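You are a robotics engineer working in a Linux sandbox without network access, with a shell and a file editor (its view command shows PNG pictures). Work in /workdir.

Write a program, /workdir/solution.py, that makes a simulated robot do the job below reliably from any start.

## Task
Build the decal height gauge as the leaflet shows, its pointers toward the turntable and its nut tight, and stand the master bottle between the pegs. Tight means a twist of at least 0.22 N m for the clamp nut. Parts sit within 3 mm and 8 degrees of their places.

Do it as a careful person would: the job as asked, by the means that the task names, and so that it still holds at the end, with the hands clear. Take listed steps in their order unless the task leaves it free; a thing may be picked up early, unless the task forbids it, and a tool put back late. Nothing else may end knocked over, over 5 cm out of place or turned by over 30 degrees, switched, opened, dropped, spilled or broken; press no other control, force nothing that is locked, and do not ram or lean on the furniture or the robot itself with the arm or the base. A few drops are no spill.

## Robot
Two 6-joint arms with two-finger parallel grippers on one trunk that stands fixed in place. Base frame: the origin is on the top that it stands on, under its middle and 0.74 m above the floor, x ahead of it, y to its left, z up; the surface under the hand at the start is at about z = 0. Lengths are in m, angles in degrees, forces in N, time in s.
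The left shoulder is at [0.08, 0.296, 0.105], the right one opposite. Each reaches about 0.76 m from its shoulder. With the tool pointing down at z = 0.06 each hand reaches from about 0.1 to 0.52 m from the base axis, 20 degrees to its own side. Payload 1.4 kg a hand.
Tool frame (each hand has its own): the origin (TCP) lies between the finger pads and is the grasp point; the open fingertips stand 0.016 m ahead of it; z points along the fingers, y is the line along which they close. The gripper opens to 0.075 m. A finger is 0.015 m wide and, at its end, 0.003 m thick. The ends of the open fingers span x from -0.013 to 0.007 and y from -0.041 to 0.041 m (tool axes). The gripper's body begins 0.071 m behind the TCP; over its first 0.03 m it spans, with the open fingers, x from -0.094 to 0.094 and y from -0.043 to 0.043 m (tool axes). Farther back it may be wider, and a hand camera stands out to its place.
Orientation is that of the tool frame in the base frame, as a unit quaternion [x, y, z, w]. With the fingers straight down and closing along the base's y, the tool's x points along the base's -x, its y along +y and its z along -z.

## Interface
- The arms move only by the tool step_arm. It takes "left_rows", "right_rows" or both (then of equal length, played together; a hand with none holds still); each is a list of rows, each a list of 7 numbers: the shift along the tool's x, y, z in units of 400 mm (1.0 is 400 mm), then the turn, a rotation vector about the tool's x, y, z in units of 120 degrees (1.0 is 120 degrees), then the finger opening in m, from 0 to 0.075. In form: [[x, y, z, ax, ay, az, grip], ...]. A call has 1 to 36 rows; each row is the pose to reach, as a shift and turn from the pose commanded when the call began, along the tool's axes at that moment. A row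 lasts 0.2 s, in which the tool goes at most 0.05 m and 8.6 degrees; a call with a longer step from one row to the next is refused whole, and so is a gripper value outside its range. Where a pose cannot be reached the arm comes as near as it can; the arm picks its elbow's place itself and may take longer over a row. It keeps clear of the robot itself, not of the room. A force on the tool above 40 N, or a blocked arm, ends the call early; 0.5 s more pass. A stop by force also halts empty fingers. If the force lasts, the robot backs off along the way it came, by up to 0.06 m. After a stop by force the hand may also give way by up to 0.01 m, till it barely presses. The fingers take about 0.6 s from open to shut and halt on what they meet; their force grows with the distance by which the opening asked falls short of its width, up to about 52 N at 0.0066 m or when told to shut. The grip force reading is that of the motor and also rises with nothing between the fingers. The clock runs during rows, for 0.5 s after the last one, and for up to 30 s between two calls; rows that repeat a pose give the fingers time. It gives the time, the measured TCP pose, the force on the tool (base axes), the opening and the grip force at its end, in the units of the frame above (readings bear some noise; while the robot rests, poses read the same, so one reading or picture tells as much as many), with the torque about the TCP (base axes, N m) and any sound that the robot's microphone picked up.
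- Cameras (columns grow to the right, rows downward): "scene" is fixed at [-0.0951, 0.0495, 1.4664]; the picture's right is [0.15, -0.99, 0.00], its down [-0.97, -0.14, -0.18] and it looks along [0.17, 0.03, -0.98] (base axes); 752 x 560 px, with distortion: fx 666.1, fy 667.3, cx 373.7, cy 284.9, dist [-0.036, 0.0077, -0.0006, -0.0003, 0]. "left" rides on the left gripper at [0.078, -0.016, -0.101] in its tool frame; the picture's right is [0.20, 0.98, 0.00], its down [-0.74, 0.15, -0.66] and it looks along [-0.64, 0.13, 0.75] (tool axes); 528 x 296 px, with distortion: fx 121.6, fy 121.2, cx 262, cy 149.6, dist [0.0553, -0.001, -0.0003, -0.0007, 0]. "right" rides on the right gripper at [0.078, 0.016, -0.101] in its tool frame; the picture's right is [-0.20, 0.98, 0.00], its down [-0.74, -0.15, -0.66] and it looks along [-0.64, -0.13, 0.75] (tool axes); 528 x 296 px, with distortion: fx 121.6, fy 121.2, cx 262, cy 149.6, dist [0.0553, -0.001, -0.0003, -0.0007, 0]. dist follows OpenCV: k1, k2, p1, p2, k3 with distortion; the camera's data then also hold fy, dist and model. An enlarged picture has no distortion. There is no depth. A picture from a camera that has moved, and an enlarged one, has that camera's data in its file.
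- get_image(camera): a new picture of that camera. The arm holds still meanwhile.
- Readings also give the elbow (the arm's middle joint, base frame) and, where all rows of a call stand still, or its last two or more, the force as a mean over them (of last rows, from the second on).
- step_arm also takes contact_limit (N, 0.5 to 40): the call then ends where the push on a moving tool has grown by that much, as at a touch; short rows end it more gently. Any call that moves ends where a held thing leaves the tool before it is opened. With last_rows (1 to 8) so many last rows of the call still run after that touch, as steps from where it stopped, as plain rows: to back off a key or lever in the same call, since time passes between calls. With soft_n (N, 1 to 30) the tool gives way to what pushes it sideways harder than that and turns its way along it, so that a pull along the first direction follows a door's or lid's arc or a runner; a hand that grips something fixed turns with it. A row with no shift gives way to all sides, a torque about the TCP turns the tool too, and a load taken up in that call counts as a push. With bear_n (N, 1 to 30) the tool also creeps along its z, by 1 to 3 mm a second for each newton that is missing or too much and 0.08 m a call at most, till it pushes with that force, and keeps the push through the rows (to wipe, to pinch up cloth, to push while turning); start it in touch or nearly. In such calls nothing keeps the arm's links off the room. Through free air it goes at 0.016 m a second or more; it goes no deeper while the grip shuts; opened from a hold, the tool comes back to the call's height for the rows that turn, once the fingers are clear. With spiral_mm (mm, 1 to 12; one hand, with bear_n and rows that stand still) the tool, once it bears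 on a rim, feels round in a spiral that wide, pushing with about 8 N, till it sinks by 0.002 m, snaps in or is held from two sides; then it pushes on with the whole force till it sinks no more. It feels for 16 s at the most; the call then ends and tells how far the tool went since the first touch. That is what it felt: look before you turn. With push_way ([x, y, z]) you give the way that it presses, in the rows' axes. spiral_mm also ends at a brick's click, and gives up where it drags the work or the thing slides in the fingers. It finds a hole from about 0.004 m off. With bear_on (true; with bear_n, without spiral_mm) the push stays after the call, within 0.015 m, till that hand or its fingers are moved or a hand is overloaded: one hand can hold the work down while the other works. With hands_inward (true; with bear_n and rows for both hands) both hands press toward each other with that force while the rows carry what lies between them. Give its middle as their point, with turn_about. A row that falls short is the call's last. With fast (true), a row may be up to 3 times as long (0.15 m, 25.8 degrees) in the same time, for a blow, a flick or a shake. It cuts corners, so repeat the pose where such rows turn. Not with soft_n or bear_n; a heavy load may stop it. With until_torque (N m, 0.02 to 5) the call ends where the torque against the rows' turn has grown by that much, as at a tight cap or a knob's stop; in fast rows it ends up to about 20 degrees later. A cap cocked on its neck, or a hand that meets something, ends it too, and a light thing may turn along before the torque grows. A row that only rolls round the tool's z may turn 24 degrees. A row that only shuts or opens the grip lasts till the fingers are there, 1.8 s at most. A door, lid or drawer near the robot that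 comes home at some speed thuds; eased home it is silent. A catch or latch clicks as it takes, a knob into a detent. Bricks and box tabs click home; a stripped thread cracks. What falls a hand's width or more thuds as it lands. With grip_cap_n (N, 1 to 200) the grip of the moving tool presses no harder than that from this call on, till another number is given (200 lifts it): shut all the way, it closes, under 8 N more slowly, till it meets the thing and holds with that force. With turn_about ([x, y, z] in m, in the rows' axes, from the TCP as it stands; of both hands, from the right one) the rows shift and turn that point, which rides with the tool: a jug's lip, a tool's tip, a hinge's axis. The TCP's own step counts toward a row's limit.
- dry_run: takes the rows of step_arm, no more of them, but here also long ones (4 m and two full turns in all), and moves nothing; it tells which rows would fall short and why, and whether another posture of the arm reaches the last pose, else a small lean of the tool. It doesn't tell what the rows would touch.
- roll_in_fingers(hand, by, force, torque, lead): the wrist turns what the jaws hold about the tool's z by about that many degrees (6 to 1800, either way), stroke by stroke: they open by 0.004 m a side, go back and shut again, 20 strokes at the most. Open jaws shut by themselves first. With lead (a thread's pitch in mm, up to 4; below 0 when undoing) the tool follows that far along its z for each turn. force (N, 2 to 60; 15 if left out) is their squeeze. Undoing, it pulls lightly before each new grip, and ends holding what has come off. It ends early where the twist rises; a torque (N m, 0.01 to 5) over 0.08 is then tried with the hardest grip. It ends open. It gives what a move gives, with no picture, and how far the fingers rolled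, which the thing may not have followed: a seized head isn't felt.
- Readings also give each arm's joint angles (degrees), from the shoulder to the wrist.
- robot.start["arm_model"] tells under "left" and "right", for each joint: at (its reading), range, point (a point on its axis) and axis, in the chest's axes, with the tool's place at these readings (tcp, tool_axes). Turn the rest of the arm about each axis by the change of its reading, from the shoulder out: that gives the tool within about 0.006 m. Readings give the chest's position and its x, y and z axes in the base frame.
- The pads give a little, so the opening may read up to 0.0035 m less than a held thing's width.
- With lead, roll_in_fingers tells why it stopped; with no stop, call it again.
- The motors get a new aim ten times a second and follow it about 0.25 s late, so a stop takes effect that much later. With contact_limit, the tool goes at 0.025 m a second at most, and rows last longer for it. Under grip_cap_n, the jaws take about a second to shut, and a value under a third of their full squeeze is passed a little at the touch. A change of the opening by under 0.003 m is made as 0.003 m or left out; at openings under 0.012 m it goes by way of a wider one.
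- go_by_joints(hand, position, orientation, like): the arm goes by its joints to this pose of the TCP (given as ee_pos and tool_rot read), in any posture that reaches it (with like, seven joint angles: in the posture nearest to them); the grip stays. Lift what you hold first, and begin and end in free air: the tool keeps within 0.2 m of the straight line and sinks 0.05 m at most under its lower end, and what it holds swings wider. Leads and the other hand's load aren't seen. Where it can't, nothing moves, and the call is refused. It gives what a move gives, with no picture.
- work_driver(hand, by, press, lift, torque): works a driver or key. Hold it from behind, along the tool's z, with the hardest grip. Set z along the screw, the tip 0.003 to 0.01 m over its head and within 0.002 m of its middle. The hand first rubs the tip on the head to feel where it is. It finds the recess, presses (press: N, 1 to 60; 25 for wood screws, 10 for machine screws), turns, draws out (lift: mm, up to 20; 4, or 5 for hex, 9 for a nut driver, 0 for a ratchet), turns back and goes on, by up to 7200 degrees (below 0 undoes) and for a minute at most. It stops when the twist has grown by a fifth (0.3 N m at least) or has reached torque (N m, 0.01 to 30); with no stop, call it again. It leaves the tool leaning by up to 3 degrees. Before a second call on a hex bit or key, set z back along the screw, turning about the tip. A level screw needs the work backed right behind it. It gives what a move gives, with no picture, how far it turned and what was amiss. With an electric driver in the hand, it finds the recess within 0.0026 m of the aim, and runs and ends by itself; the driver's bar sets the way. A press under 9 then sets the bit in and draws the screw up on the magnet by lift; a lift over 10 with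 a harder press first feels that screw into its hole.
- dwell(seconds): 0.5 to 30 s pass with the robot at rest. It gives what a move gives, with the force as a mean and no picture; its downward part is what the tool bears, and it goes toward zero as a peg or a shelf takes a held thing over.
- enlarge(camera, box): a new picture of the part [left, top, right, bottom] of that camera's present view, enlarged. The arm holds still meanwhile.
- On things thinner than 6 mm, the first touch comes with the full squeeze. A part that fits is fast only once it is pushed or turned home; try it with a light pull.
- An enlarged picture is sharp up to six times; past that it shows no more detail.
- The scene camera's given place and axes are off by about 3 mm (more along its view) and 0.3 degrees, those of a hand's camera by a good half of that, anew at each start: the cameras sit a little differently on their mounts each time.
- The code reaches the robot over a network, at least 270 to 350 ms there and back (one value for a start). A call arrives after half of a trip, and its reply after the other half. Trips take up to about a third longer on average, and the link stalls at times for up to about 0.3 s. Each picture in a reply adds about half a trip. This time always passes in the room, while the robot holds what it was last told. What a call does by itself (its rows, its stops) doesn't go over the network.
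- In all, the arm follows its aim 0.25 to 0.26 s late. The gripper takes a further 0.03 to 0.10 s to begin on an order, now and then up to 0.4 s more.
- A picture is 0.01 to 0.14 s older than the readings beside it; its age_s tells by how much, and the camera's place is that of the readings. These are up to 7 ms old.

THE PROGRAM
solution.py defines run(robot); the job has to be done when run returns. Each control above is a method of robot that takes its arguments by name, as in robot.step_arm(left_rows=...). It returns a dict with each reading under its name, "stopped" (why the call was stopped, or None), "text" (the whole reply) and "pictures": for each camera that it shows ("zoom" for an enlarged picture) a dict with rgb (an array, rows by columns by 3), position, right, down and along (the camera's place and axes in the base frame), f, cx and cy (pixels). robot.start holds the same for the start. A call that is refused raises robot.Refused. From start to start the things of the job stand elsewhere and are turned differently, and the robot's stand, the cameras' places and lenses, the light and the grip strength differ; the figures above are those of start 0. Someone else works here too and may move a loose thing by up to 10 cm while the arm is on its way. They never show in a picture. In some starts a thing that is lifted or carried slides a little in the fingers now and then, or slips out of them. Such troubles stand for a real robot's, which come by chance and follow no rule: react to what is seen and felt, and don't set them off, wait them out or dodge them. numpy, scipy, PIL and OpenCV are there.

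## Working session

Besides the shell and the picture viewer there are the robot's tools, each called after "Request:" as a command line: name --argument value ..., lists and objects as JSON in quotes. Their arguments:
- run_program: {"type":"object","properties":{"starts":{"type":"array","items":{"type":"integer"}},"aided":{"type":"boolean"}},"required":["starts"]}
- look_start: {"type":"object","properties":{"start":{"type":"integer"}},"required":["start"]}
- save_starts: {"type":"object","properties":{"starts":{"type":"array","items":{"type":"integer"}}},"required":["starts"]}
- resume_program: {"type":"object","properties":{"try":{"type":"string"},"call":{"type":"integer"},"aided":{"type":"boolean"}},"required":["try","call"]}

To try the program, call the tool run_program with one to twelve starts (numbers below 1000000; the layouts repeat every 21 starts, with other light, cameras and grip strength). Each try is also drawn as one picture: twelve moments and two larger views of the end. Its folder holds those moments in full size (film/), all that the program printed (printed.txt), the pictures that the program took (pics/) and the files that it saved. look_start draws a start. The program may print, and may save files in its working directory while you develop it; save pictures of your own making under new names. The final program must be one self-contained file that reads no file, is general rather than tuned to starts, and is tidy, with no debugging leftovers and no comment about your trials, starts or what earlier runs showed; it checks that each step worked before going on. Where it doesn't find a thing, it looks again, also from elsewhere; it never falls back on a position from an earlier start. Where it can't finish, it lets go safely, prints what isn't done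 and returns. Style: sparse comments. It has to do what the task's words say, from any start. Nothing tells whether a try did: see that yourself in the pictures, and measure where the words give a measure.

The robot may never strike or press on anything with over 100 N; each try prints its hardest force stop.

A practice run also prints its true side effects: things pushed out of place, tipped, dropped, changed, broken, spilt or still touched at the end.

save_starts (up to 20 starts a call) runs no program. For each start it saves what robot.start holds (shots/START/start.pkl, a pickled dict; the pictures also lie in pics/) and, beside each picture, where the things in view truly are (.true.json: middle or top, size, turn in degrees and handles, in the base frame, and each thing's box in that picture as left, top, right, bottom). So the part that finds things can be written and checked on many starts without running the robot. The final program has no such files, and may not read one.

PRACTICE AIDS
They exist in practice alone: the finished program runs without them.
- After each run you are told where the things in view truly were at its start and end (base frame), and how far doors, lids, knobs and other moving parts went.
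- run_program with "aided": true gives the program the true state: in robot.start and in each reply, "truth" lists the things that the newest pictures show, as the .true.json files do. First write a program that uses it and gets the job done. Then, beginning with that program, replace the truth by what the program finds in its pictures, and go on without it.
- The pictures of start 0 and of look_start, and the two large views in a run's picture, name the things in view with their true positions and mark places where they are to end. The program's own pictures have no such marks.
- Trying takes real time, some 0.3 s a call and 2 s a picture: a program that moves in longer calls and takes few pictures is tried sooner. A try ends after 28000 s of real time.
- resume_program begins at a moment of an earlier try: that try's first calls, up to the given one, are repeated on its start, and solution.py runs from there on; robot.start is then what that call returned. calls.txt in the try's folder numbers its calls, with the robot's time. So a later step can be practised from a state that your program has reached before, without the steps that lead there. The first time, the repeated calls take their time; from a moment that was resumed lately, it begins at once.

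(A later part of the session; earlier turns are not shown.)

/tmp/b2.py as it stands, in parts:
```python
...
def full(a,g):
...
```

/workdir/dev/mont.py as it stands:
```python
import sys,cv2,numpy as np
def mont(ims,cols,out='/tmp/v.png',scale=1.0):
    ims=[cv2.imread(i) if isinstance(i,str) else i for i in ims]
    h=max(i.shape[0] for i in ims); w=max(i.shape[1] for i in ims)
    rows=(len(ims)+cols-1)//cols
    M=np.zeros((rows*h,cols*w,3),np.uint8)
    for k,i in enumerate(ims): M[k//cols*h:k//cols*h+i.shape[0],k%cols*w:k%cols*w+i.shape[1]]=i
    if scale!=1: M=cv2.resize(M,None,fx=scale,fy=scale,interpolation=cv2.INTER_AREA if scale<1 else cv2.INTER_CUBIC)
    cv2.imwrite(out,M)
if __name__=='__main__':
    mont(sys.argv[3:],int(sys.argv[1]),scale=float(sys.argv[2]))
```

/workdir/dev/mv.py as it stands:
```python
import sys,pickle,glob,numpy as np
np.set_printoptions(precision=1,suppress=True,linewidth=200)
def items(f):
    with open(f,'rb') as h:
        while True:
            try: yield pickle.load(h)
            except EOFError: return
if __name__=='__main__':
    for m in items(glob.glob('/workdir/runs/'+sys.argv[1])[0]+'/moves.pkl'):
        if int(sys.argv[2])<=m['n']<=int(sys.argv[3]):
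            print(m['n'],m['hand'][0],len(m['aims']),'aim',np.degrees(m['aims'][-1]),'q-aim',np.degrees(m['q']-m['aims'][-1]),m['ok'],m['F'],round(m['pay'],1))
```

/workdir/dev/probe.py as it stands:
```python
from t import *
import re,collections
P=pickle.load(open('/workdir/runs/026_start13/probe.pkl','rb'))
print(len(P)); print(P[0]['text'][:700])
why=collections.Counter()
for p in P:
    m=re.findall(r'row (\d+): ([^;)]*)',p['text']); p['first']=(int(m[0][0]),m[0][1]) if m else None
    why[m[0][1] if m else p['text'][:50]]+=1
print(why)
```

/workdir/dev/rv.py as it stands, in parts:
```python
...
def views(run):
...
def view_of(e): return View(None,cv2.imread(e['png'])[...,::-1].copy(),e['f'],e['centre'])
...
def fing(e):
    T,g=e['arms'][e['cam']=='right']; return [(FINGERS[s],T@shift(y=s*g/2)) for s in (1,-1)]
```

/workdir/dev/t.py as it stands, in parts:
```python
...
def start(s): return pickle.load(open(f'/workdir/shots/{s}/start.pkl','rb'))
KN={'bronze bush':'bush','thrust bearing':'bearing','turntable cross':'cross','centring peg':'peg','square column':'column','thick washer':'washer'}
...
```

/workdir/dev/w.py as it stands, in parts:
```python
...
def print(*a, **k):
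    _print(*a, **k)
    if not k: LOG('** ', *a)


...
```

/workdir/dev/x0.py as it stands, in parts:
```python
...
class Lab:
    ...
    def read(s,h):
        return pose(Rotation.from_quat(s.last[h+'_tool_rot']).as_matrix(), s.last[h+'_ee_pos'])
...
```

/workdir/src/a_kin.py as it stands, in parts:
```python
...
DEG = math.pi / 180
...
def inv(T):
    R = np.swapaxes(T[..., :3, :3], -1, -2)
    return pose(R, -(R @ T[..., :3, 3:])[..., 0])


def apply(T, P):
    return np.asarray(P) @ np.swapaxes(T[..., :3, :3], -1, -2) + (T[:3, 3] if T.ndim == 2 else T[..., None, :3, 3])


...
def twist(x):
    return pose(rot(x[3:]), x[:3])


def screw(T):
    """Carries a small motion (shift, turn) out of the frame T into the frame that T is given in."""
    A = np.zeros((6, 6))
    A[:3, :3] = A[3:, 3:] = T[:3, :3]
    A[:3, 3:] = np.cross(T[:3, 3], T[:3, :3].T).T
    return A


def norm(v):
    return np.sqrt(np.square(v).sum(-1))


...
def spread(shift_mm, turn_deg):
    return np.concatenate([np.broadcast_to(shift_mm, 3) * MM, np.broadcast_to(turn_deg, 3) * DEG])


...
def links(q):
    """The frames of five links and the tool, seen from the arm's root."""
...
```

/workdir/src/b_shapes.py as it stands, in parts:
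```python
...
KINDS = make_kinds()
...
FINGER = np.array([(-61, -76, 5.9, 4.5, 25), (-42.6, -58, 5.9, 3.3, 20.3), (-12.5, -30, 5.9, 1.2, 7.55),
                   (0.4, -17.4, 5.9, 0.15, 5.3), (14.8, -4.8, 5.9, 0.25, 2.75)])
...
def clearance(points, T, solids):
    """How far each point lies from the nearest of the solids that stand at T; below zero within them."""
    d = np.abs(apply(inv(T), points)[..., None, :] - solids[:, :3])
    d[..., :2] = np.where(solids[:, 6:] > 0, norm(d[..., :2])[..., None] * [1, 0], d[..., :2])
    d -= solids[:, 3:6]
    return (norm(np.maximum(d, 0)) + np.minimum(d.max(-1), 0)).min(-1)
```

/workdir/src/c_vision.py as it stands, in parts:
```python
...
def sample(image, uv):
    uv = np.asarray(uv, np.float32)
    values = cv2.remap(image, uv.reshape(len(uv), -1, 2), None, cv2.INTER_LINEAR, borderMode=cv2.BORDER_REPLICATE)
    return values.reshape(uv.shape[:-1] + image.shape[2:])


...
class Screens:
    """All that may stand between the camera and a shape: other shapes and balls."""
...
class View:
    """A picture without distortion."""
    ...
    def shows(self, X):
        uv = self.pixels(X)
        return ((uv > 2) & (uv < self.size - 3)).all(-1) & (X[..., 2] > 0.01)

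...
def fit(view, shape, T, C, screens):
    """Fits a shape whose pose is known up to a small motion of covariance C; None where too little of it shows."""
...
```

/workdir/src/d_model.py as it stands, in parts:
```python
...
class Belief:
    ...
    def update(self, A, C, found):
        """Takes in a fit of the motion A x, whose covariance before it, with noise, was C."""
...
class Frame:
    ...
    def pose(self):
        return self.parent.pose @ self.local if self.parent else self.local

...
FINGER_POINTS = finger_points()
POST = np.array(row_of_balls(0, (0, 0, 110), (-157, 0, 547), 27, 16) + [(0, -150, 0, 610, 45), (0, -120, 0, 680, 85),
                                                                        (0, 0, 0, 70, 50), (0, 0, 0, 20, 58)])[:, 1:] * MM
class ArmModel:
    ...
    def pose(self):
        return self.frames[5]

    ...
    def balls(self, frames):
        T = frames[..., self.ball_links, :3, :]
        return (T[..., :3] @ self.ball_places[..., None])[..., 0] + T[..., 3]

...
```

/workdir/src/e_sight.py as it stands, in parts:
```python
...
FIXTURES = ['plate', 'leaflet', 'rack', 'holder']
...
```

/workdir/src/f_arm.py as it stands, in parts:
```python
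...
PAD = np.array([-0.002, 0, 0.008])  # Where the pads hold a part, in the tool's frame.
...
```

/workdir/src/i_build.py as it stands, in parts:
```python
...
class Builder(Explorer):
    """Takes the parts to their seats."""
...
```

```bash
cd /workdir/dev; cat >> probe.py <<'E'
W=Builder(types.SimpleNamespace(start=start(13))); arm=W.arms[1]
print(collections.Counter(p['first'][0] for p in P if p['first']).most_common(8))
def pairs(q):
    F=arm.origin@links(q); b=arm.balls(F); L=arm.ball_links; r=arm.radii
    f=FINGER_POINTS+[0,0.02,0]; tips=apply(F[5],np.vstack([f,f*[1,-1,1]]))
    groups={'cam':(b[(L==5)&(arm.ball_places[:,0]>0.03)],r[(L==5)&(arm.ball_places[:,0]>0.03)]),'palm':(b[(L==5)&(arm.ball_places[:,0]<=0.03)],r[(L==5)&(arm.ball_places[:,0]<=0.03)]),'fing':(tips,0*tips[:,0]),'l4':(b[L==4],r[L==4]),'l3':(b[L==3],r[L==3]),'l2':(b[L==2],r[L==2])}
    obs={'post':(POST[:,:3],POST[:,3]),'l0':(b[L==0],r[L==0]),'l1':(b[L==1],r[L==1])}
    out={}
    for g,(p,pr) in groups.items():
        out[g+'-floor']=(p[:,2]-pr).min()
        for o,(c,cr) in obs.items():
            if g=='l2' and o!='post': continue
            out[g+'-'+o]=(norm(p[:,None]-c)-pr[:,None]-cr).min()
    return out,F
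rows=[]
for p in P:
    if p['first'] and p['first'][0]>5:
        q=p['qs'][p['first'][0]-2]; g,F=pairs(q); k=sorted((v,n) for n,v in g.items() if 'fing-floor' not in n)[:2]
        rows.append((k[0][1],round(k[0][0]*1000),k[1][1],round(k[1][0]*1000),*[round(p[x]/DEG) for x in('j1','tilt','head')],p['z'],round(p['r'][p['first'][0]-6],2)))
for n in sorted({r[0] for r in rows}):
    v=[r for r in rows if r[0]==n]; print(n,len(v),np.percentile([r[1] for r in v],[0,25,50,75,90,100])); 
    for r in sorted(v,key=lambda r:-r[1])[:7]: print('    ',r[1:])
E
python probe.py | tail -n +4
```

```text
[(5, 77), (28, 23), (21, 19), (29, 17), (19, 16), (23, 15), (25, 15), (27, 14)]
cam-floor 18 [-16.     5.5   10.    18.25  33.3   41.  ]
     (41, 'palm-l0', 51, 80, 35, 60, np.float64(0.01), np.float64(0.19))
     (41, 'palm-l0', 51, 80, 35, 60, np.float64(0.01), np.float64(0.19))
     (30, 'cam-l0', 47, 30, 47, -30, np.float64(0.03), np.float64(0.21))
     (30, 'cam-l0', 41, 65, 47, 0, np.float64(0.03), np.float64(0.27))
     (21, 'cam-l0', 24, -20, 78, 30, np.float64(0.1), np.float64(0.21))
     (10, 'cam-l0', 12, 30, 47, 0, np.float64(0.01), np.float64(0.22))
     (10, 'l4-l0', 28, -60, 47, -30, np.float64(0.01), np.float64(0.19))
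cam-l0 61 [-16.  -8.  -4.   3.  12.  25.]
     (25, 'cam-floor', 41, 50, 35, 0, np.float64(0.01), np.float64(0.25))
     (21, 'cam-floor', 34, 50, 57, 0, np.float64(0.06), np.float64(0.25))
     (17, 'cam-floor', 58, 65, 28, 0, np.float64(0.01), np.float64(0.24))
     (17, 'palm-l0', 24, -60, 10, -30, np.float64(0.03), np.float64(0.14))
     (16, 'palm-l0', 21, -60, 28, -30, np.float64(0.01), np.float64(0.16))
     (14, 'palm-l0', 15, -60, 35, -30, np.float64(0.03), np.float64(0.16))
     (12, 'cam-floor', 41, -20, 35, 30, np.float64(0.01), np.float64(0.21))
cam-l1 44 [-8.   -5.25  1.5   5.    9.7  34.  ]
     (34, 'fing-l0', 51, -60, -24, -30, np.float64(0.03), np.float64(0.13))
     (31, 'palm-floor', 34, 50, -24, 60, np.float64(0.01), np.float64(0.14))
     (15, 'palm-floor', 16, 50, -43, -30, np.float64(0.03), np.float64(0.09))
     (13, 'palm-floor', 16, 50, -43, 0, np.float64(0.03), np.float64(0.11))
     (10, 'cam-l0', 11, -60, 0, 30, np.float64(0.03), np.float64(0.16))
     (9, 'cam-l0', 9, 65, 28, 0, np.float64(0.1), np.float64(0.19))
     (8, 'palm-post', 35, 80, -24, 0, np.float64(0.06), np.float64(0.12))
cam-post 6 [-12.   -8.   -5.   -3.5  16.5  36. ]
     (36, 'palm-l0', 46, 65, 10, -90, np.float64(0.01), np.float64(0.17))
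     (-3, 'palm-post', 12, 80, 28, -90, np.float64(0.06), np.float64(0.3))
     (-5, 'palm-post', 33, 80, 10, -90, np.float64(0.01), np.float64(0.31))
     (-5, 'fing-post', 0, 95, -12, -60, np.float64(0.06), np.float64(0.36))
     (-9, 'palm-post', 45, 80, 10, -60, np.float64(0.01), np.float64(0.36))
     (-12, 'palm-post', 1, 80, 35, -90, np.float64(0.03), np.float64(0.31))
fing-l0 22 [-4.   10.25 13.   16.5  35.   41.  ]
     (41, 'palm-l0', 42, -60, -43, -90, np.float64(0.06), np.float64(0.15))
     (36, 'palm-l0', 37, 65, 0, -90, np.float64(0.06), np.float64(0.15))
     (35, 'palm-l0', 37, 65, 20, -90, np.float64(0.06), np.float64(0.15))
     (35, 'palm-l0', 37, 65, 10, -90, np.float64(0.06), np.float64(0.15))
     (26, 'palm-l0', 29, -60, 0, -90, np.float64(0.06), np.float64(0.14))
     (17, 'palm-l0', 20, 30, 28, -90, np.float64(0.06), np.float64(0.13))
     (15, 'palm-l0', 17, 50, 20, -60, np.float64(0.06), np.float64(0.14))
fing-post 9 [-24.   6.   8.   8.  22.  22.]
     (22, 'palm-post', 24, 80, 28, 0, np.float64(0.01), np.float64(0.25))
     (22, 'palm-post', 24, 80, 28, 0, np.float64(0.01), np.float64(0.25))
     (8, 'palm-post', 9, 95, 10, 30, np.float64(0.16), np.float64(0.34))
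     (8, 'palm-post', 15, 95, 35, 30, np.float64(0.16), np.float64(0.34))
     (8, 'palm-post', 10, 95, 20, 30, np.float64(0.16), np.float64(0.34))
     (8, 'palm-post', 9, 95, 10, 30, np.float64(0.16), np.float64(0.34))
     (6, 'palm-post', 9, 80, 10, 30, np.float64(0.03), np.float64(0.26))
l3-post 4 [-23.  -18.5  -9.5  -2.   -2.   -2. ]
     (-2, 'palm-post', 36, 65, -24, 90, np.float64(0.06), np.float64(0.15))
     (-2, 'palm-post', 36, 65, -24, 90, np.float64(0.06), np.float64(0.15))
     (-17, 'palm-floor', -4, 50, -43, 90, np.float64(0.01), np.float64(0.2))
     (-23, 'cam-post', -5, 65, 78, -60, np.float64(0.16), np.float64(0.29))
palm-floor 8 [-4.  -4.   6.  20.5 34.  34. ]
     (34, 'fing-l0', 44, 80, -24, -60, np.float64(0.01), np.float64(0.14))
     (34, 'fing-l0', 53, -60, -24, -60, np.float64(0.01), np.float64(0.15))
     (16, 'fing-l0', 30, -60, -43, 90, np.float64(0.03), np.float64(0.14))
     (16, 'fing-l0', 35, 65, -43, -60, np.float64(0.03), np.float64(0.12))
     (-4, 'cam-l1', 0, -60, -43, 60, np.float64(0.01), np.float64(0.1))
     (-4, 'cam-l1', 9, 65, -43, 0, np.float64(0.01), np.float64(0.1))
     (-4, 'fing-l0', 3, 50, -43, -60, np.float64(0.01), np.float64(0.07))
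palm-l0 36 [-14.     2.75   7.5   17.25  32.5   43.  ]
     (43, 'cam-l0', 46, 65, 10, 60, np.float64(0.01), np.float64(0.17))
     (37, 'fing-l0', 40, 65, 28, 90, np.float64(0.01), np.float64(0.16))
     (37, 'fing-l0', 41, 50, 0, 90, np.float64(0.01), np.float64(0.16))
     (33, 'fing-l0', 37, -60, 10, -60, np.float64(0.01), np.float64(0.16))
     (32, 'fing-l0', 33, 80, -12, -60, np.float64(0.01), np.float64(0.14))
     (24, 'fing-l0', 31, -60, 28, 60, np.float64(0.01), np.float64(0.16))
     (22, 'fing-l0', 31, -60, 35, -60, np.float64(0.01), np.float64(0.16))
palm-post 9 [-12.    8.   13.   14.   17.2  30. ]
     (30, 'l3-post', 36, 65, -12, 60, np.float64(0.01), np.float64(0.16))
     (14, 'fing-post', 17, 80, -12, 0, np.float64(0.01), np.float64(0.23))
     (14, 'fing-post', 17, 80, -12, 0, np.float64(0.01), np.float64(0.23))
     (14, 'fing-post', 17, 80, -12, 60, np.float64(0.01), np.float64(0.35))
     (13, 'fing-post', 14, 80, -12, 60, np.float64(0.1), np.float64(0.31))
     (10, 'fing-post', 11, 80, 0, 60, np.float64(0.06), np.float64(0.31))
     (8, 'fing-post', 10, 95, 20, 0, np.float64(0.16), np.float64(0.36))
```

```bash
cd /workdir/dev; cat > probe2.py <<'E'
exec(open('probe.py').read().split('W=Builder')[0].replace('print(','(lambda *a:0)('))
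from scipy.optimize import minimize
W=Builder(types.SimpleNamespace(start=start(13))); arm=W.arms[1]; L=arm.ball_links
f=FINGER_POINTS[::2]+[0,0.02,0]; f=np.vstack([f,f*[1,-1,1]])
def pts(q):
    F=arm.origin@links(q); b=arm.balls(F); m=L>3
    p=np.vstack([b[m],apply(F[5],f)]); r=np.append(arm.radii[m],np.zeros(len(f)))
    l0=(norm(p[:,None]-b[L==0])-r[:,None]-arm.radii[L==0]).min(); l1=(norm(p[:,None]-b[L==1])-r[:,None]-arm.radii[L==1]).min()
    pb=np.vstack([b[L>1],apply(F[5],f)]); rb=np.append(arm.radii[L>1],np.zeros(len(f)))
    po=(norm(pb[:,None]-POST[:,:3])-rb[:,None]-POST[:,3]).min()
    return p,r,l0,l1,po,(b[m][:,2]-arm.radii[m]).min()
B=[];OK=[]
for p in P:
    if p['first'] and p['first'][0]>5: B.append((p,pts(p['qs'][p['first'][0]-2]),pts(p['qs'][p['first'][0]-1])))
def gaps(x,k):
    sol=np.array([[0.06+x[0],-0.3,0,x[1],x[2],x[3],0]])
    return np.array([[(clearance(b[k][0],np.eye(4),sol)-b[k][1]).min(),*b[k][2:5]] for b in B])*1000
use=np.array([b[1][5]>0.003 for b in B])
def cost(x):
    a,b=gaps(x/1000,1),gaps(x/1000,2); m=x[4:8]
    return (np.sqrt(1+np.maximum((b-m).min(1),0)**2)+0.7*np.sqrt(1+np.maximum(-(a-m).min(1),0)**2))[use].sum()
r=minimize(cost,[0,40,100,30,5,0,0,5],method='Powell',options=dict(maxfev=900,xtol=0.05)); print(r.x,r.fun,use.sum())
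a,b=gaps(r.x/1000,1),gaps(r.x/1000,2)
for k,n in enumerate(('box','l0','l1','post')):
    s=((b-r.x[4:8]).argmin(1)==k)&use
    print(n,s.sum(),'last ok',np.percentile(a[s,k],[0,10,50,90,100]),'first bad',np.percentile(b[s,k],[0,10,50,90,100]))
    for i in np.argsort(-b[:,k]*s-1000*s)[:4]: print('    ',b[i],[round(B[i][0][x]/DEG) for x in('j1','tilt','head')],B[i][0]['z'])
E
OMP_NUM_THREADS=1 python probe2.py
```

```text
[ 29.02  26.58 126.95  74.75 -14.21  -3.26  -1.36   3.27] 846.460018647783 203
box 57 last ok [-25.27 -19.58 -11.07  -4.78  -0.37] first bad [-34.33 -27.35 -15.41 -10.52  -6.44]
     [-6.44 36.08 76.87 41.52] [65, 10, -90] 0.01
     [-6.67 33.42 64.88 71.1 ] [65, 10, 60] 0.01
     [ -6.8    6.98  21.36 180.7 ] [50, -43, -90] 0.06
     [ -9.75  16.82  40.9  132.65] [-60, 0, -90] 0.06
l0 90 last ok [-15.95 -10.7    0.66  11.86  18.21] first bad [-22.27 -17.65  -7.09   3.15   8.87]
     [ 14.38   8.87  21.73 163.33] [65, 28, 60] 0.1
     [ 29.11   8.87  21.73 126.15] [30, 28, -60] 0.1
     [ 32.26   8.43  36.53 120.91] [30, 20, -60] 0.06
     [ 10.17   8.43  36.53 110.78] [50, 20, -60] 0.06
l1 32 last ok [-8.22 -6.61  1.42  6.94  9.61] first bad [-15.99 -11.1   -4.39   2.19   3.38]
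     [ 59.16  13.83   3.38 177.52] [0, 28, 30] 0.1
     [ 15.02  15.     2.39 138.16] [65, 20, 30] 0.1
     [ 15.02  15.     2.39 138.16] [65, 20, 30] 0.1
     [ 16.35   5.36   2.23 196.98] [-60, 0, 30] 0.03
post 24 last ok [-23.41 -19.68   2.95  14.14  15.23] first bad [-30.11 -26.71   3.41  11.53  13.76]
     [ 58.33 121.68 149.41  13.76] [80, 47, 0] 0.01
     [61.44 76.4  63.63 13.49] [80, -12, 0] 0.01
     [61.44 76.4  63.63 13.49] [80, -12, 0] 0.01
     [42.9  65.54 74.18  6.96] [80, 10, 30] 0.03
```

```bash
cd /workdir/dev; cat > probe3.py <<'E'
exec(open('probe.py').read().split('W=Builder')[0].replace('print(','(lambda *a:0)('))
from scipy.optimize import least_squares
W=Builder(types.SimpleNamespace(start=start(13))); arm=W.arms[1]; L=arm.ball_links
f=FINGER_POINTS[::4]+[0,0.02,0]; f=np.vstack([f,f*[1,-1,1]])
m=L>2; grp=np.append(np.where(L[m]<5,0,np.where(arm.ball_places[m,0]>0.03,1,2)),np.full(len(f),3)); R=np.append(arm.radii[m],np.zeros(len(f)))*1000
def pts(q):
    F=arm.origin@links(q); b=arm.balls(F)*1000; p=np.vstack([b[m],apply(F[5],f)*1000])
    d=lambda c,r:(norm(p[:,None]-c)-r).min(1)-R
    return p,np.stack([np.where((L[m]==3).tolist()+[False]*len(f),999,d(b[L==k],arm.radii[L==k]*1000)) for k in (0,1)]+[d(POST[:,:3]*1000,POST[:,3]*1000)],1)
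B=[p for p in P if p['first'] and p['first'][0]>5]
A=[[pts(p['qs'][p['first'][0]-k]) for p in B] for k in (2,1)]
X=[np.array([a[0] for a in s]) for s in A]; D=[np.array([a[1] for a in s]) for s in A]
use=((X[0][...,2]-R)[:,grp<3].min(1)>3)
def gaps(x,k):
    p=X[k]-[60+x[0],-300,x[1]]; p[...,1]=np.maximum(np.abs(p[...,1])-x[2],0); cap=norm(p)-x[3]-R
    return (np.concatenate([cap[...,None],D[k]-x[4:7]],2)-np.append(x[7:10],0)[[0,1,2,0]][grp][:,None]*np.array([1,1,1,1])[grp][:,None]-(x[10]*(grp==3))[:,None]).min(1)
def res(x): return np.append((gaps(x,0).min(1)+gaps(x,1).min(1))[use]/2,0.02*x[4:])
r=least_squares(res,[0,10,80,45,0,0,0,0,0,0,0],loss='soft_l1',f_scale=3); print(r.x,np.percentile(r.fun,[0,5,25,50,75,95,100]))
a,b=gaps(r.x,0),gaps(r.x,1)
for k,n in enumerate(('cap','l0','l1','post')):
    s=(b.argmin(1)==k)&use
    print(n,s.sum(),'last ok',np.percentile(a[s,k],[0,10,50,90,100]),'first bad',np.percentile(b[s,k],[0,10,50,90,100]))
    for i in np.argsort(-b[:,k]*s-1000*s)[:3]: print('    ',b[i],[round(B[i][x]/DEG) for x in('j1','tilt','head')],B[i]['z'])
E
OMP_NUM_THREADS=1 python probe3.py
```

```text
[ 17.96  49.13  90.33  21.53  -6.94   0.69  -6.96 -19.41  -2.3    7.96  33.87] [-29.59 -10.7   -4.38   0.06   3.44   9.08  13.49]
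cap 64 last ok [-15.04  -4.64   3.88  10.7   12.42] first bad [-18.69 -11.93  -3.08   1.42   5.73]
     [  5.73   6.62  31.16 334.9 ] [-60, 35, 60] 0.06
     [  5.03  31.29  72.37 326.55] [-20, 57, 30] 0.03
     [ 4.66 40.55 79.57 71.01] [80, 35, 60] 0.01
l0 89 last ok [-14.56  -6.18   4.77  12.09  16.07] first bad [-23.29 -11.    -4.76   4.9    7.41]
     [ 19.63   7.41  27.88 120.03] [50, 20, -60] 0.06
     [ 40.4    7.41  27.88 130.17] [30, 20, -60] 0.06
     [ 61.9    6.37  10.59 206.32] [30, 20, 0] 0.06
l1 28 last ok [-6.62 -4.29  3.02  7.39 11.21] first bad [-14.39  -8.76  -2.79   3.88   4.98]
     [ 73.36  22.81   4.98 266.39] [0, 28, 30] 0.1
     [  7.46   8.26   4.   137.15] [65, 20, 30] 0.1
     [  7.46   8.26   4.   137.15] [65, 20, 30] 0.1
post 22 last ok [-26.75 -14.61   2.89   9.89  14.22] first bad [-32.43 -23.07  -3.78   8.83  12.76]
     [ 77.95 130.92 164.01  12.76] [80, 47, 0] 0.01
     [83.15 85.64 65.23  9.15] [80, -12, 0] 0.01
     [83.15 85.64 65.23  9.15] [80, -12, 0] 0.01
```

```bash
cd /workdir/dev; cat > slide.py <<'E'
from t import *
from mv import items
KN.update({'clamp nut':'nut','master bottle':'bottle'})
for run in sys.argv[1:]:
    last=None; cy=[]
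    for v in items(glob.glob('/workdir/runs/'+run)[0]+'/views.pkl'):
        for t in v['truth'] or ():
            if t['name']=='turntable cross' and t['centre'][2]>0.025 and (not cy or abs(cy[-1][1]-t['yaw'])>0.7): cy.append((v['n'],t['yaw']))
        if v['cam']=='scene': continue
        F,gap=v['arms'][v['cam']=='right']; pad=apply(F,PAD)
        for t in v['truth'] or ():
            k=KN.get(t['name'],t['name'])
            if k in KINDS and abs(gap-KINDS[k].width+0.001)<0.002 and norm((t['centre']-pad)[:2])<0.035 and abs(t['centre'][2]-pad[2])<0.012+KINDS[k].height/2 and any(norm(T[:3,3]-pad)<0.03+KINDS[k].height for n,T in v['poses'].items() if n.startswith(k)):
                d=(apply(inv(F),t['centre'])-PAD)*1000
                if k!=last: print('\n',v['n'],k,end=': '); last=k; ref=None
                if ref is None or norm(d-ref)>1.5: print(np.round(d,1),f"t{t['tilt']:.0f}",end=' '); ref=d
    print('\ncross',cy)
E
python slide.py 025_start0 025_start7 025_start1 | cut -c1-220
```

```text
 46 bush: [2.1 4.2 4.3] t1 
 66 bearing: [2.1 4.8 6.5] t1 
 86 cross: [-0.9  4.8  5.3] t0 
 106 peg: [1.2 4.7 8.9] t1 [ 0.7  5.1 10.7] t1 [-0.1  5.   9.3] t1 
 229 column: [44.9  4.8 40.7] t1 
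 254 yellow spacer: [7.2 3.2 1.9] t1 [6.9 4.5 2.8] t0 
 275 yellow pointer: [-10.5   5.1  22.8] t0 
 296 green spacer: [2.3 4.6 4.2] t1 
 318 green pointer: [-21.1   2.4   5. ] t1 [-14.    2.1  20.3] t2 
 366 orange spacer: [3.3 1.  2.8] t1 
 395 orange pointer: [ -6.5 -22.6  20.1] t1 [ -7.4 -23.4  21.3] t1 [ -5.4 -22.3  18.2] t2 [-11.4   2.2  21.6] t1 
 476 purple spacer: [3.1 0.6 2. ] t1 
 497 purple pointer: [-10.9   1.2  20.1] t0 
cross [(86, -90.0), (132, -89.0), (196, -87.0), (206, -84.0), (214, -83.0)]

 65 bush: [ 1.1 -0.4  3.5] t1 
 89 bearing: [ 2.  -1.3  6.8] t0 
 109 cross: [-0.3 -0.7  5.7] t1 
 130 peg: [ 3.2  0.3 10.8] t1 [ 5.   3.9 10.5] t1 [2.8 1.2 9.6] t1 [ 4.   1.4 10.7] t2 [6.2 1.1 9.5] t1 
 233 column: [32.5 -0.  51.2] t1 
 258 yellow spacer: [ 1.9 -0.5  6.4] t1 
 280 yellow pointer: [-23.7  -3.6  10.2] t1 [-23.8  -2.8   8.8] t0 [-19.2  -0.4  17.6] t2 
 332 green spacer: [-0.7 -0.9  6.2] t2 
 355 green pointer: [-17.2  -1.1  21.7] t1 
 378 orange spacer: [ 8.1 -0.7  6.2] t0 [ 6.9 -0.1  6.8] t1 
 399 orange pointer: [-16.1  -1.1  22. ] t2 
 423 purple spacer: [ 0.6 -1.3  5.2] t1 [-0.8 -0.8  3.8] t0 
 444 purple pointer: [-18.4  -0.   22.9] t0 
cross [(109, 179.0), (111, 180.0), (145, 178.0), (193, 179.0), (218, 180.0)]

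 73 bush: [-1.  -0.2  4.6] t1 [-2.5  1.2 16.4] t6 
 141 bearing: [-0.8  0.7  5.2] t1 [0.5 3.1 5.8] t1 [-2.3 -0.1  5.4] t1 [-0.2  4.1  6.7] t1 [ 0.  -0.2  8.2] t1 [1.2 3.6 9.5] t0 [0.5 0.6 8.1] t1 [2.2 2.1 8.4] t2 [ 2.8 -0.   7.7] t1 [1.9 1.2 7.2] t0 [4.2 2.3 7. ] t1 [4.9
cross []
```

```bash
cd /workdir/runs; for r in 025_start0 025_start1 025_start3 025_start7; do echo $r $(stat -c %y $r/ov/0009.jpg | cut -c12-19) $(stat -c %y $r/log.txt | cut -c12-19) $(stat -c %y $r/film.png | cut -c12-19) pics $(ls $r/pics/*.png | wc -l) cpu $(grep -o '[0-9.]*s$' $r/log.txt | tr -d s | paste -sd+ | bc) $(du -sh $r | cut -f1); done; cd 025_start0/ov; stat -c '%n %y' 00[0-9]*.jpg | cut -c1-29 | tr '\n' ';'
```

```text
025_start0 07:20:43 07:56:25 00:00:00 pics 285 cpu 115M
025_start1 07:20:41 07:58:38 00:00:00 pics 284 cpu 97M
025_start3 07:20:43 07:24:29 00:00:00 pics 78 cpu 51M
025_start7 07:20:39 07:54:03 00:00:00 pics 290 cpu 111M
0009.jpg 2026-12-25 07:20:43.;0022.jpg 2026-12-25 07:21:09.;0033.jpg 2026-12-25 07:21:23.;0034.jpg 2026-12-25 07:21:25.;0035.jpg 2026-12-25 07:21:26.;0038.jpg 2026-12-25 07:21:33.;0039.jpg 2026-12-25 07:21:34.;0041.jpg 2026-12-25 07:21:38.;0046.jpg 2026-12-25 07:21:52.;0048.jpg 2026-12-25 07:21:59.;0052.jpg 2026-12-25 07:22:11.;0054.jpg 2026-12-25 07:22:13.;0055.jpg 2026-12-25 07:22:14.;0056.jpg 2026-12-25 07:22:16.;0058.jpg 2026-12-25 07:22:20.;0059.jpg 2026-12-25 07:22:20.;0061.jpg 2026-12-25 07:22:26.;0066.jpg 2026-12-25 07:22:41.;0068.jpg 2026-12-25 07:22:47.;0072.jpg 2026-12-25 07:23:01.;0074.jpg 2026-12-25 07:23:04.;0075.jpg 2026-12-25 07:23:06.;0076.jpg 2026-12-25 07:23:08.;0078.jpg 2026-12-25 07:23:12.;0079.jpg 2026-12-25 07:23:14.;0081.jpg 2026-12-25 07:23:18.;0086.jpg 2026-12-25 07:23:34.;0088.jpg 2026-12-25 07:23:40.;0092.jpg 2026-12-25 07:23:52.;0094.jpg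 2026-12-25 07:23:54.;0095.jpg 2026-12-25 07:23:55.;0096.jpg 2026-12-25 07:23:56.;0098.jpg 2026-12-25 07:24:01.;0099.jpg 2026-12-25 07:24:02.;bash: bc: command not found
bash: bc: command not found
bash: bc: command not found
bash: bc: command not found
```

```bash
cd /workdir/dev; cat top.py | head -40; python - <<'E'
import cv2,glob
from mont import mont
ims=[]
for s in (2,5,6,10,11,20):
    f=sorted(glob.glob(f'/workdir/runs/{"009" if s<=10 else "010"}_start{s}/pics/*'))
    im=cv2.imread(sorted(glob.glob(f'/workdir/shots/{s}/pics/*scene.png'))[0]); cv2.putText(im,str(s),(10,40),0,1.3,(0,0,255),3); ims.append(im)
mont(ims,3,scale=0.88)
E
```

```text
from plan import *
def topview(W,size=700):
    im=np.full((size,int(size*1.5),3),255,np.uint8); k=size/1.1
    def px(P): return np.stack([size*0.75-P[...,1]*k, size*0.72-P[...,0]*k],-1)
    B=apply(W.plate.pose,[(-0.6,-0.44,0),(0.61,-0.44,0),(0.61,0.37,0),(-0.6,0.37,0)]); cv2.polylines(im,[px(B).astype(np.int32)],True,(0,150,0),1)
    for t in W.known():
        A,B=px(apply(t.pose,t.kind.shape.a)),px(apply(t.pose,t.kind.shape.b))
        for a,b in zip(A,B): cv2.line(im,tuple(a.astype(int).tolist()),tuple(b.astype(int).tolist()),(80,80,80),1)
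        cv2.putText(im,t.name[:3] if t.name not in STACK else t.name[0]+t.name.split()[1][0],tuple((px(t.middle)+[10,0]).astype(int).tolist()),0,0.45,(0,0,200),1,cv2.LINE_AA)
    for a in W.arms: cv2.circle(im,tuple(px(a.origin[:3,3]).astype(int).tolist()),int(0.046*k),(255,0,0),1)
    cv2.circle(im,tuple(px(np.zeros(3)).astype(int).tolist()),int(0.058*k),(255,0,0),1)
    return im
if __name__=='__main__':
    mont([topview(world(int(a)),520) for a in sys.argv[1:]],2)
```

View /tmp/v.png

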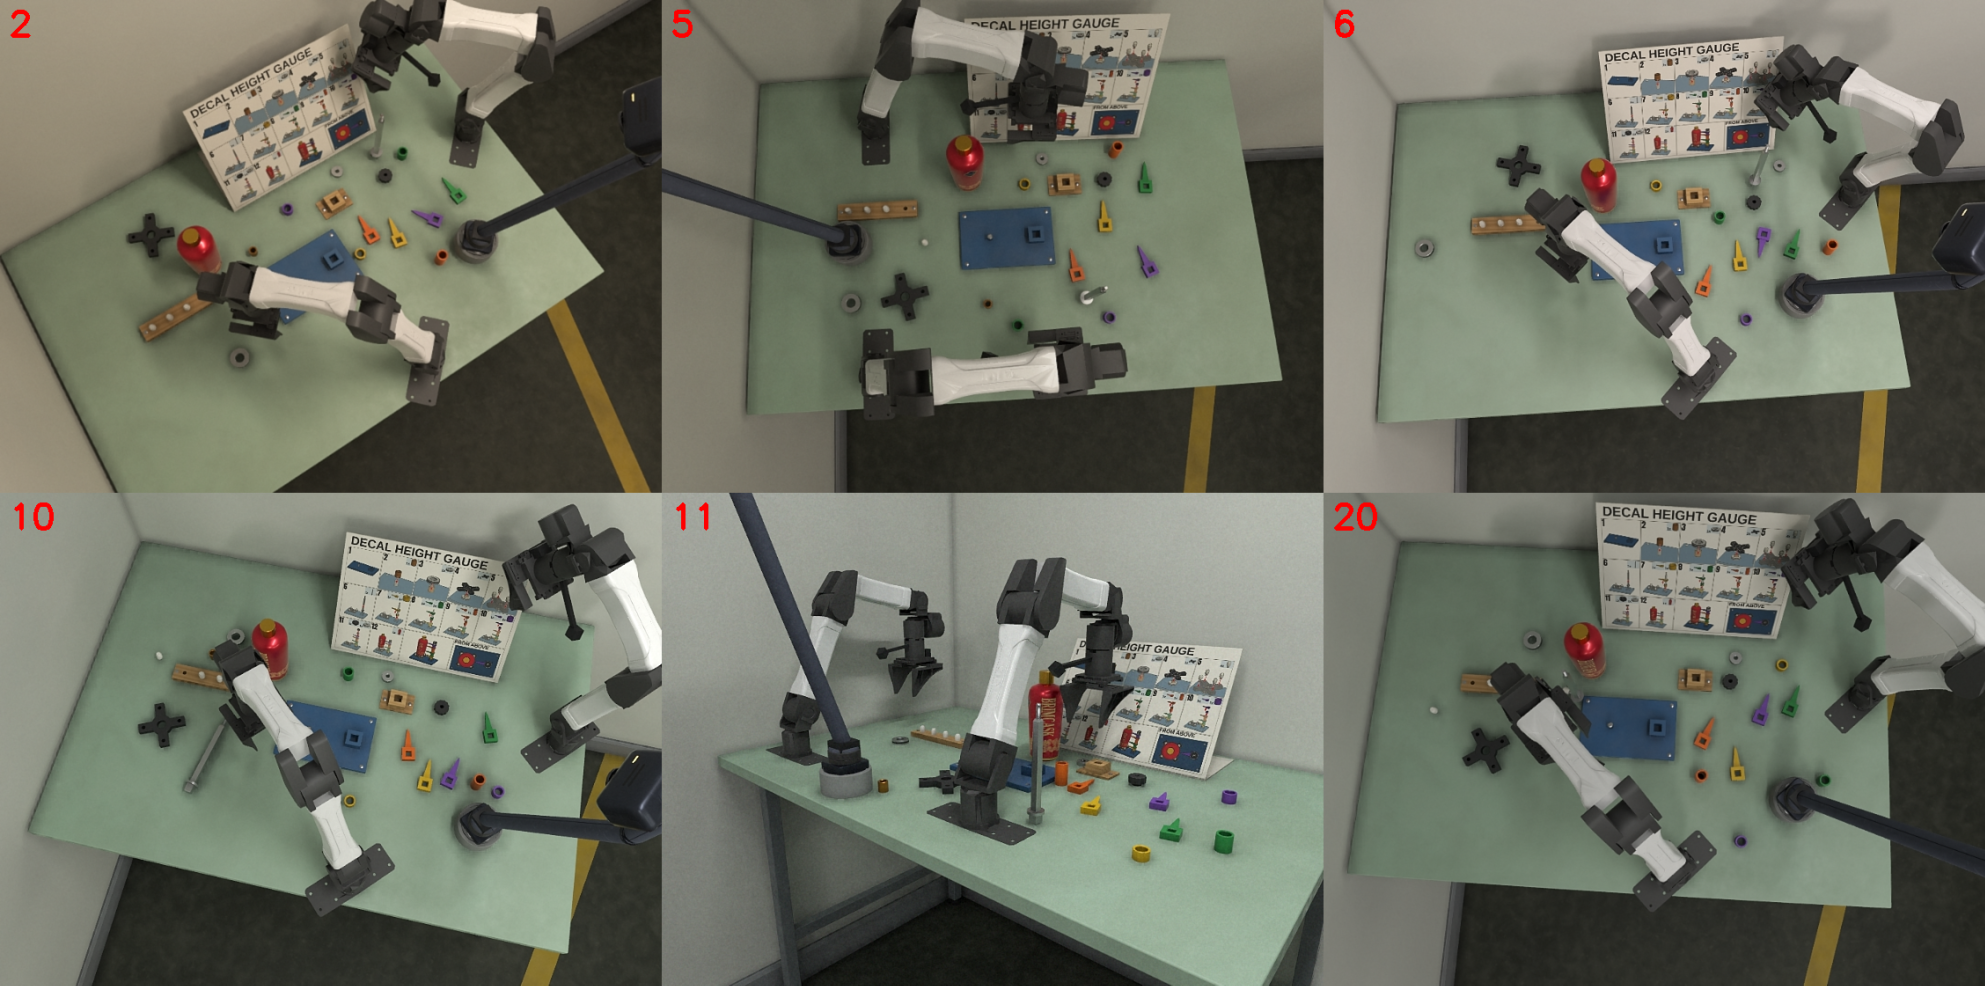

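```bash
cd /workdir/dev; cat rv.py | head -40; ls ../runs/025_start0/pics | head -5
```

```text
from t import *
def views(run):
    d=glob.glob(f'/workdir/runs/{run}')[0]; pics=sorted(glob.glob(d+'/pics/*_zoom.png')); out={}
    with open(d+'/views.pkl','rb') as f:
        while True:
            try: e=pickle.load(f)
            except EOFError: break
            out[e['n']]=e
    off=len(pics)-max(e['k'] for e in out.values()) if min(out)>30 else 0
    for e in out.values(): e['png']=pics[e['k']-1+off]
    return out
def view_of(e): return View(None,cv2.imread(e['png'])[...,::-1].copy(),e['f'],e['centre'])
def draw(e,shapes,s=2,box=None):
    v=view_of(e); im=cv2.resize(np.ascontiguousarray(v.rgb[...,::-1]),None,fx=s,fy=s,interpolation=cv2.INTER_CUBIC); im=(255*(im/255.)**0.7).astype(np.uint8)
    for sh,T in shapes:
        T=inv(e['eye'])@T; o=Outline(v,sh,T)
        for p in v.pixels(apply(T,o.P)): cv2.circle(im,tuple(np.round(((p+0.5)*s-0.5)*16).astype(int).tolist()),10,(0,255,255),-1,cv2.LINE_AA,4)
    if box: im=im[box[1]*s:box[3]*s,box[0]*s:box[2]*s]
    return im
def fing(e):
    T,g=e['arms'][e['cam']=='right']; return [(FINGERS[s],T@shift(y=s*g/2)) for s in (1,-1)]
000_left.json
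000_left.png
000_right.json
000_right.png
000_scene.json
```

```bash
cd /workdir/dev; cat > bias.py <<'E'
from rv import *
import collections, c_vision
old=View.edge_offsets
def lin(self, uv, normal, reach):
    blur = 0.8 if reach < 3.5 else 1.5
    step = max(0.5, blur / 2)
    t = np.arange(-int(reach / step) - 2, int(reach / step) + 3) * step
    if ('l',blur) not in self.cache:
        image=cv2.GaussianBlur(self.rgb.astype(np.float32), (0, 0), blur)+30
        self.cache['l',blur]=[image]+[cv2.Sobel(image, cv2.CV_32F, *d, scale=blur / 8) for d in ((1, 0), (0, 1))]
    level, gx, gy = (sample(g, uv[:, None] + t[:, None] * normal[:, None]) for g in self.cache['l',blur])
    nx, ny = normal.T[:, :, None, None]
    level=level.mean(1,keepdims=True)
    g = np.maximum(norm((gx * nx + gy * ny)/level) - norm((gx * ny - gy * nx)/level), 0)
    before, mid, after = g[:, :-2], g[:, 1:-1], g[:, 2:]
    clear = mid ** 2 / (mid ** 2 + 0.03 ** 2) * ((mid >= before) & (mid > after))
    best = (clear * np.exp(-0.5 * (t[1:-1] / (0.6 * reach)) ** 2)).argmax(1)
    k = np.arange(len(uv)), best
    bend = np.minimum(before[k] - 2 * mid[k] + after[k], -1e-9)
    return t[1:-1][best] + step * np.clip(0.5 * (before[k] - after[k]) / bend, -1, 1), clear[k]
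res=collections.defaultdict(list)
for run in sys.argv[1:]:
    for n,e in views(run).items():
        if e['cam']=='scene' or e['f']<250 or n<62: continue
        v=view_of(e); eye=inv(e['eye']); F,gap=e['arms'][e['cam']=='right']
        shapes={k:(KINDS[k.rstrip(' 1234')].shape,eye@T) for k,T in e['poses'].items()}
        for s,(sh,T) in zip('ab',fing(e)): shapes['finger'+s]=(sh,eye@T)
        for k,(sh,T) in shapes.items():
            X=apply(T,sh.middle)
            if not v.shows(X) or norm(X)>0.2 or k in FIXTURES or 'fing' in k: continue
            held=abs(gap-KINDS[k.rstrip(' 1234')].width)<0.003 and norm(apply(e['eye'],X)-apply(F,PAD))<0.03
            if held:
                tr=[t for t in e['truth'] if KN.get(t['name'],t['name'])==k.rstrip(' 1234')]
                if not tr: continue
                t=min(tr,key=lambda t:norm(t['centre']-apply(e['eye'],X))); 
            sc=Screens([p for j,p in shapes.items() if j!=k],np.zeros((0,3)),np.zeros(0))
            ray=X@T[:3,:3]; C=np.diag(np.square(spread(0.5,1.0))); C[:3,:3]+=np.outer(ray,ray)*0.04**2; A=screw(pose(p=sh.middle)); C=A@C@A.T
            out=[]
            for fn in (old,lin):
                View.edge_offsets=fn; f=fit(v,sh,T,C,sc)
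                if f is None or f.share<0.55: break
                Y=apply(T@twist(f.motion),sh.middle); d=(norm(Y)-norm(X))*1000
                if held: d+=(apply(e['eye'],X)[2]-t['centre'][2])*1000/(e['eye'][:3,:3]@X/norm(X))[2]
                out+=[d,f.score]
            if len(out)==4: res[k.rstrip(' 1234').split()[-1],held].append(out)
for k in sorted(res):
    a=np.array(res[k]); print(k,len(a),'median',np.median(a,0),'sd',a.std(0)[::2])
E
OMP_NUM_THREADS=1 python bias.py 025_start0 025_start7 025_start3
```

```text
('bearing', False) 10 median [-0.11  0.77 -0.    0.79] sd [0.49 0.62]
('bearing', np.True_) 4 median [-0.73  0.8  -0.59  0.83] sd [0.7  0.63]
('bush', False) 23 median [-3.35  0.8  -2.76  0.8 ] sd [1.87 1.42]
('bush', np.True_) 2 median [-0.36  0.89 -0.73  0.88] sd [0.03 0.03]
('column', np.False_) 6 median [-1.42  0.75 -1.13  0.74] sd [0.57 0.3 ]
('cross', False) 14 median [0.61 0.67 0.42 0.68] sd [0.46 0.46]
('cross', np.True_) 2 median [0.35 0.61 0.27 0.63] sd [0.26 0.27]
('nut', False) 55 median [-0.06  0.83 -0.46  0.83] sd [0.54 0.51]
('peg', False) 45 median [-1.27  0.85 -0.79  0.85] sd [1.16 0.97]
('peg', np.True_) 22 median [-0.71  0.77 -0.74  0.77] sd [1.91 1.79]
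('pointer', False) 59 median [ 0.1   0.83 -0.37  0.83] sd [0.42 0.35]
('pointer', np.True_) 15 median [-0.65  0.82 -1.42  0.82] sd [1.07 1.04]
('spacer', False) 29 median [ 0.14  0.89 -0.1   0.88] sd [0.44 0.35]
('spacer', np.True_) 7 median [-0.1   0.89 -0.54  0.88] sd [1.47 1.41]
('washer', False) 63 median [0.21 0.77 0.27 0.76] sd [0.55 0.58]
```

```bash
cd /workdir/dev; cat > probe4.py <<'E'
exec(open('probe3.py').read().split('f=FINGER')[0])
from scipy.optimize import least_squares
B=[p for p in P if p['first'] and p['first'][0]>5]
Q=np.array([[p['qs'][p['first'][0]-k] for p in B] for k in (2,1)])
F=arm.origin@links(Q); b=arm.balls(F); use=(b[0][:,L>3,2]-arm.radii[L>3]).min(1)>0.003
def gaps(x):
    x=x/1000
    hp=apply(F[:,:,5],[(x[0],0,x[1]),(x[3],0,x[4]),(0.085,0.017,-0.108),(x[12],0,x[13])]); hr=np.array([x[2],x[5],x[6],x[14]])
    hp=np.concatenate([hp,b[:,:,(L==3)|(L==4)]],2); hr=np.append(hr,arm.radii[(L==3)|(L==4)]+x[11])
    M=np.array([(0.06+x[7],-0.3+y*x[8],x[9]) for y in np.linspace(-1,1,9)])
    def d(c,r,k=slice(None)): return (norm(hp[:,:,k,None]-c[...,None,:,:])-r-hr[k,None]).min((2,3))
    return np.stack([d(M,x[10]),d(b[:,:,L==0],arm.radii[L==0],slice(4)),d(b[:,:,L==1],arm.radii[L==1],slice(4)),d(POST[:,:3],POST[:,3])],-1)*1000
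x0=np.array([0,-15,25,-45,-65,45,15,18,90,40,28,0,0,-70,40.])
def res(x): return np.append(gaps(x).min(2).mean(0)[use],0.1*(x-x0))
r=least_squares(res,x0,loss='soft_l1',f_scale=3,diff_step=0.02,x_scale=10); print(r.x,np.percentile(r.fun,[0,5,25,50,75,95,100]))
a,c=gaps(r.x)
for k,n in enumerate(('cap','l0','l1','post')):
    s=(c.argmin(1)==k)&use
    print(n,s.sum(),'last ok',np.percentile(a[s,k],[0,10,50,90,100]),'first bad',np.percentile(c[s,k],[0,10,50,90,100]))
E
OMP_NUM_THREADS=1 python probe4.py
```

```text
[-22.38 -19.25  37.99 -49.53 -65.75  55.9   10.27  16.98  86.86  44.41  31.37 -26.19 -24.26 -56.51  53.17] [-26.03 -10.28  -3.06  -0.18   5.39  10.85  14.78]
cap 63 last ok [-18.66  -2.34   3.07  13.8   18.29] first bad [-23.56 -11.23  -4.3    4.49  11.27]
l0 97 last ok [-19.66  -1.71   4.54  12.74  17.93] first bad [-29.63 -10.19  -4.72   4.85  10.63]
l1 21 last ok [-0.45 -0.26  8.14 11.7  17.09] first bad [-7.91 -4.92  1.81  5.75  9.78]
post 22 last ok [-24.76 -15.84  -0.18   8.28  16.03] first bad [-27.31 -21.99  -5.25   5.14  12.8 ]
```

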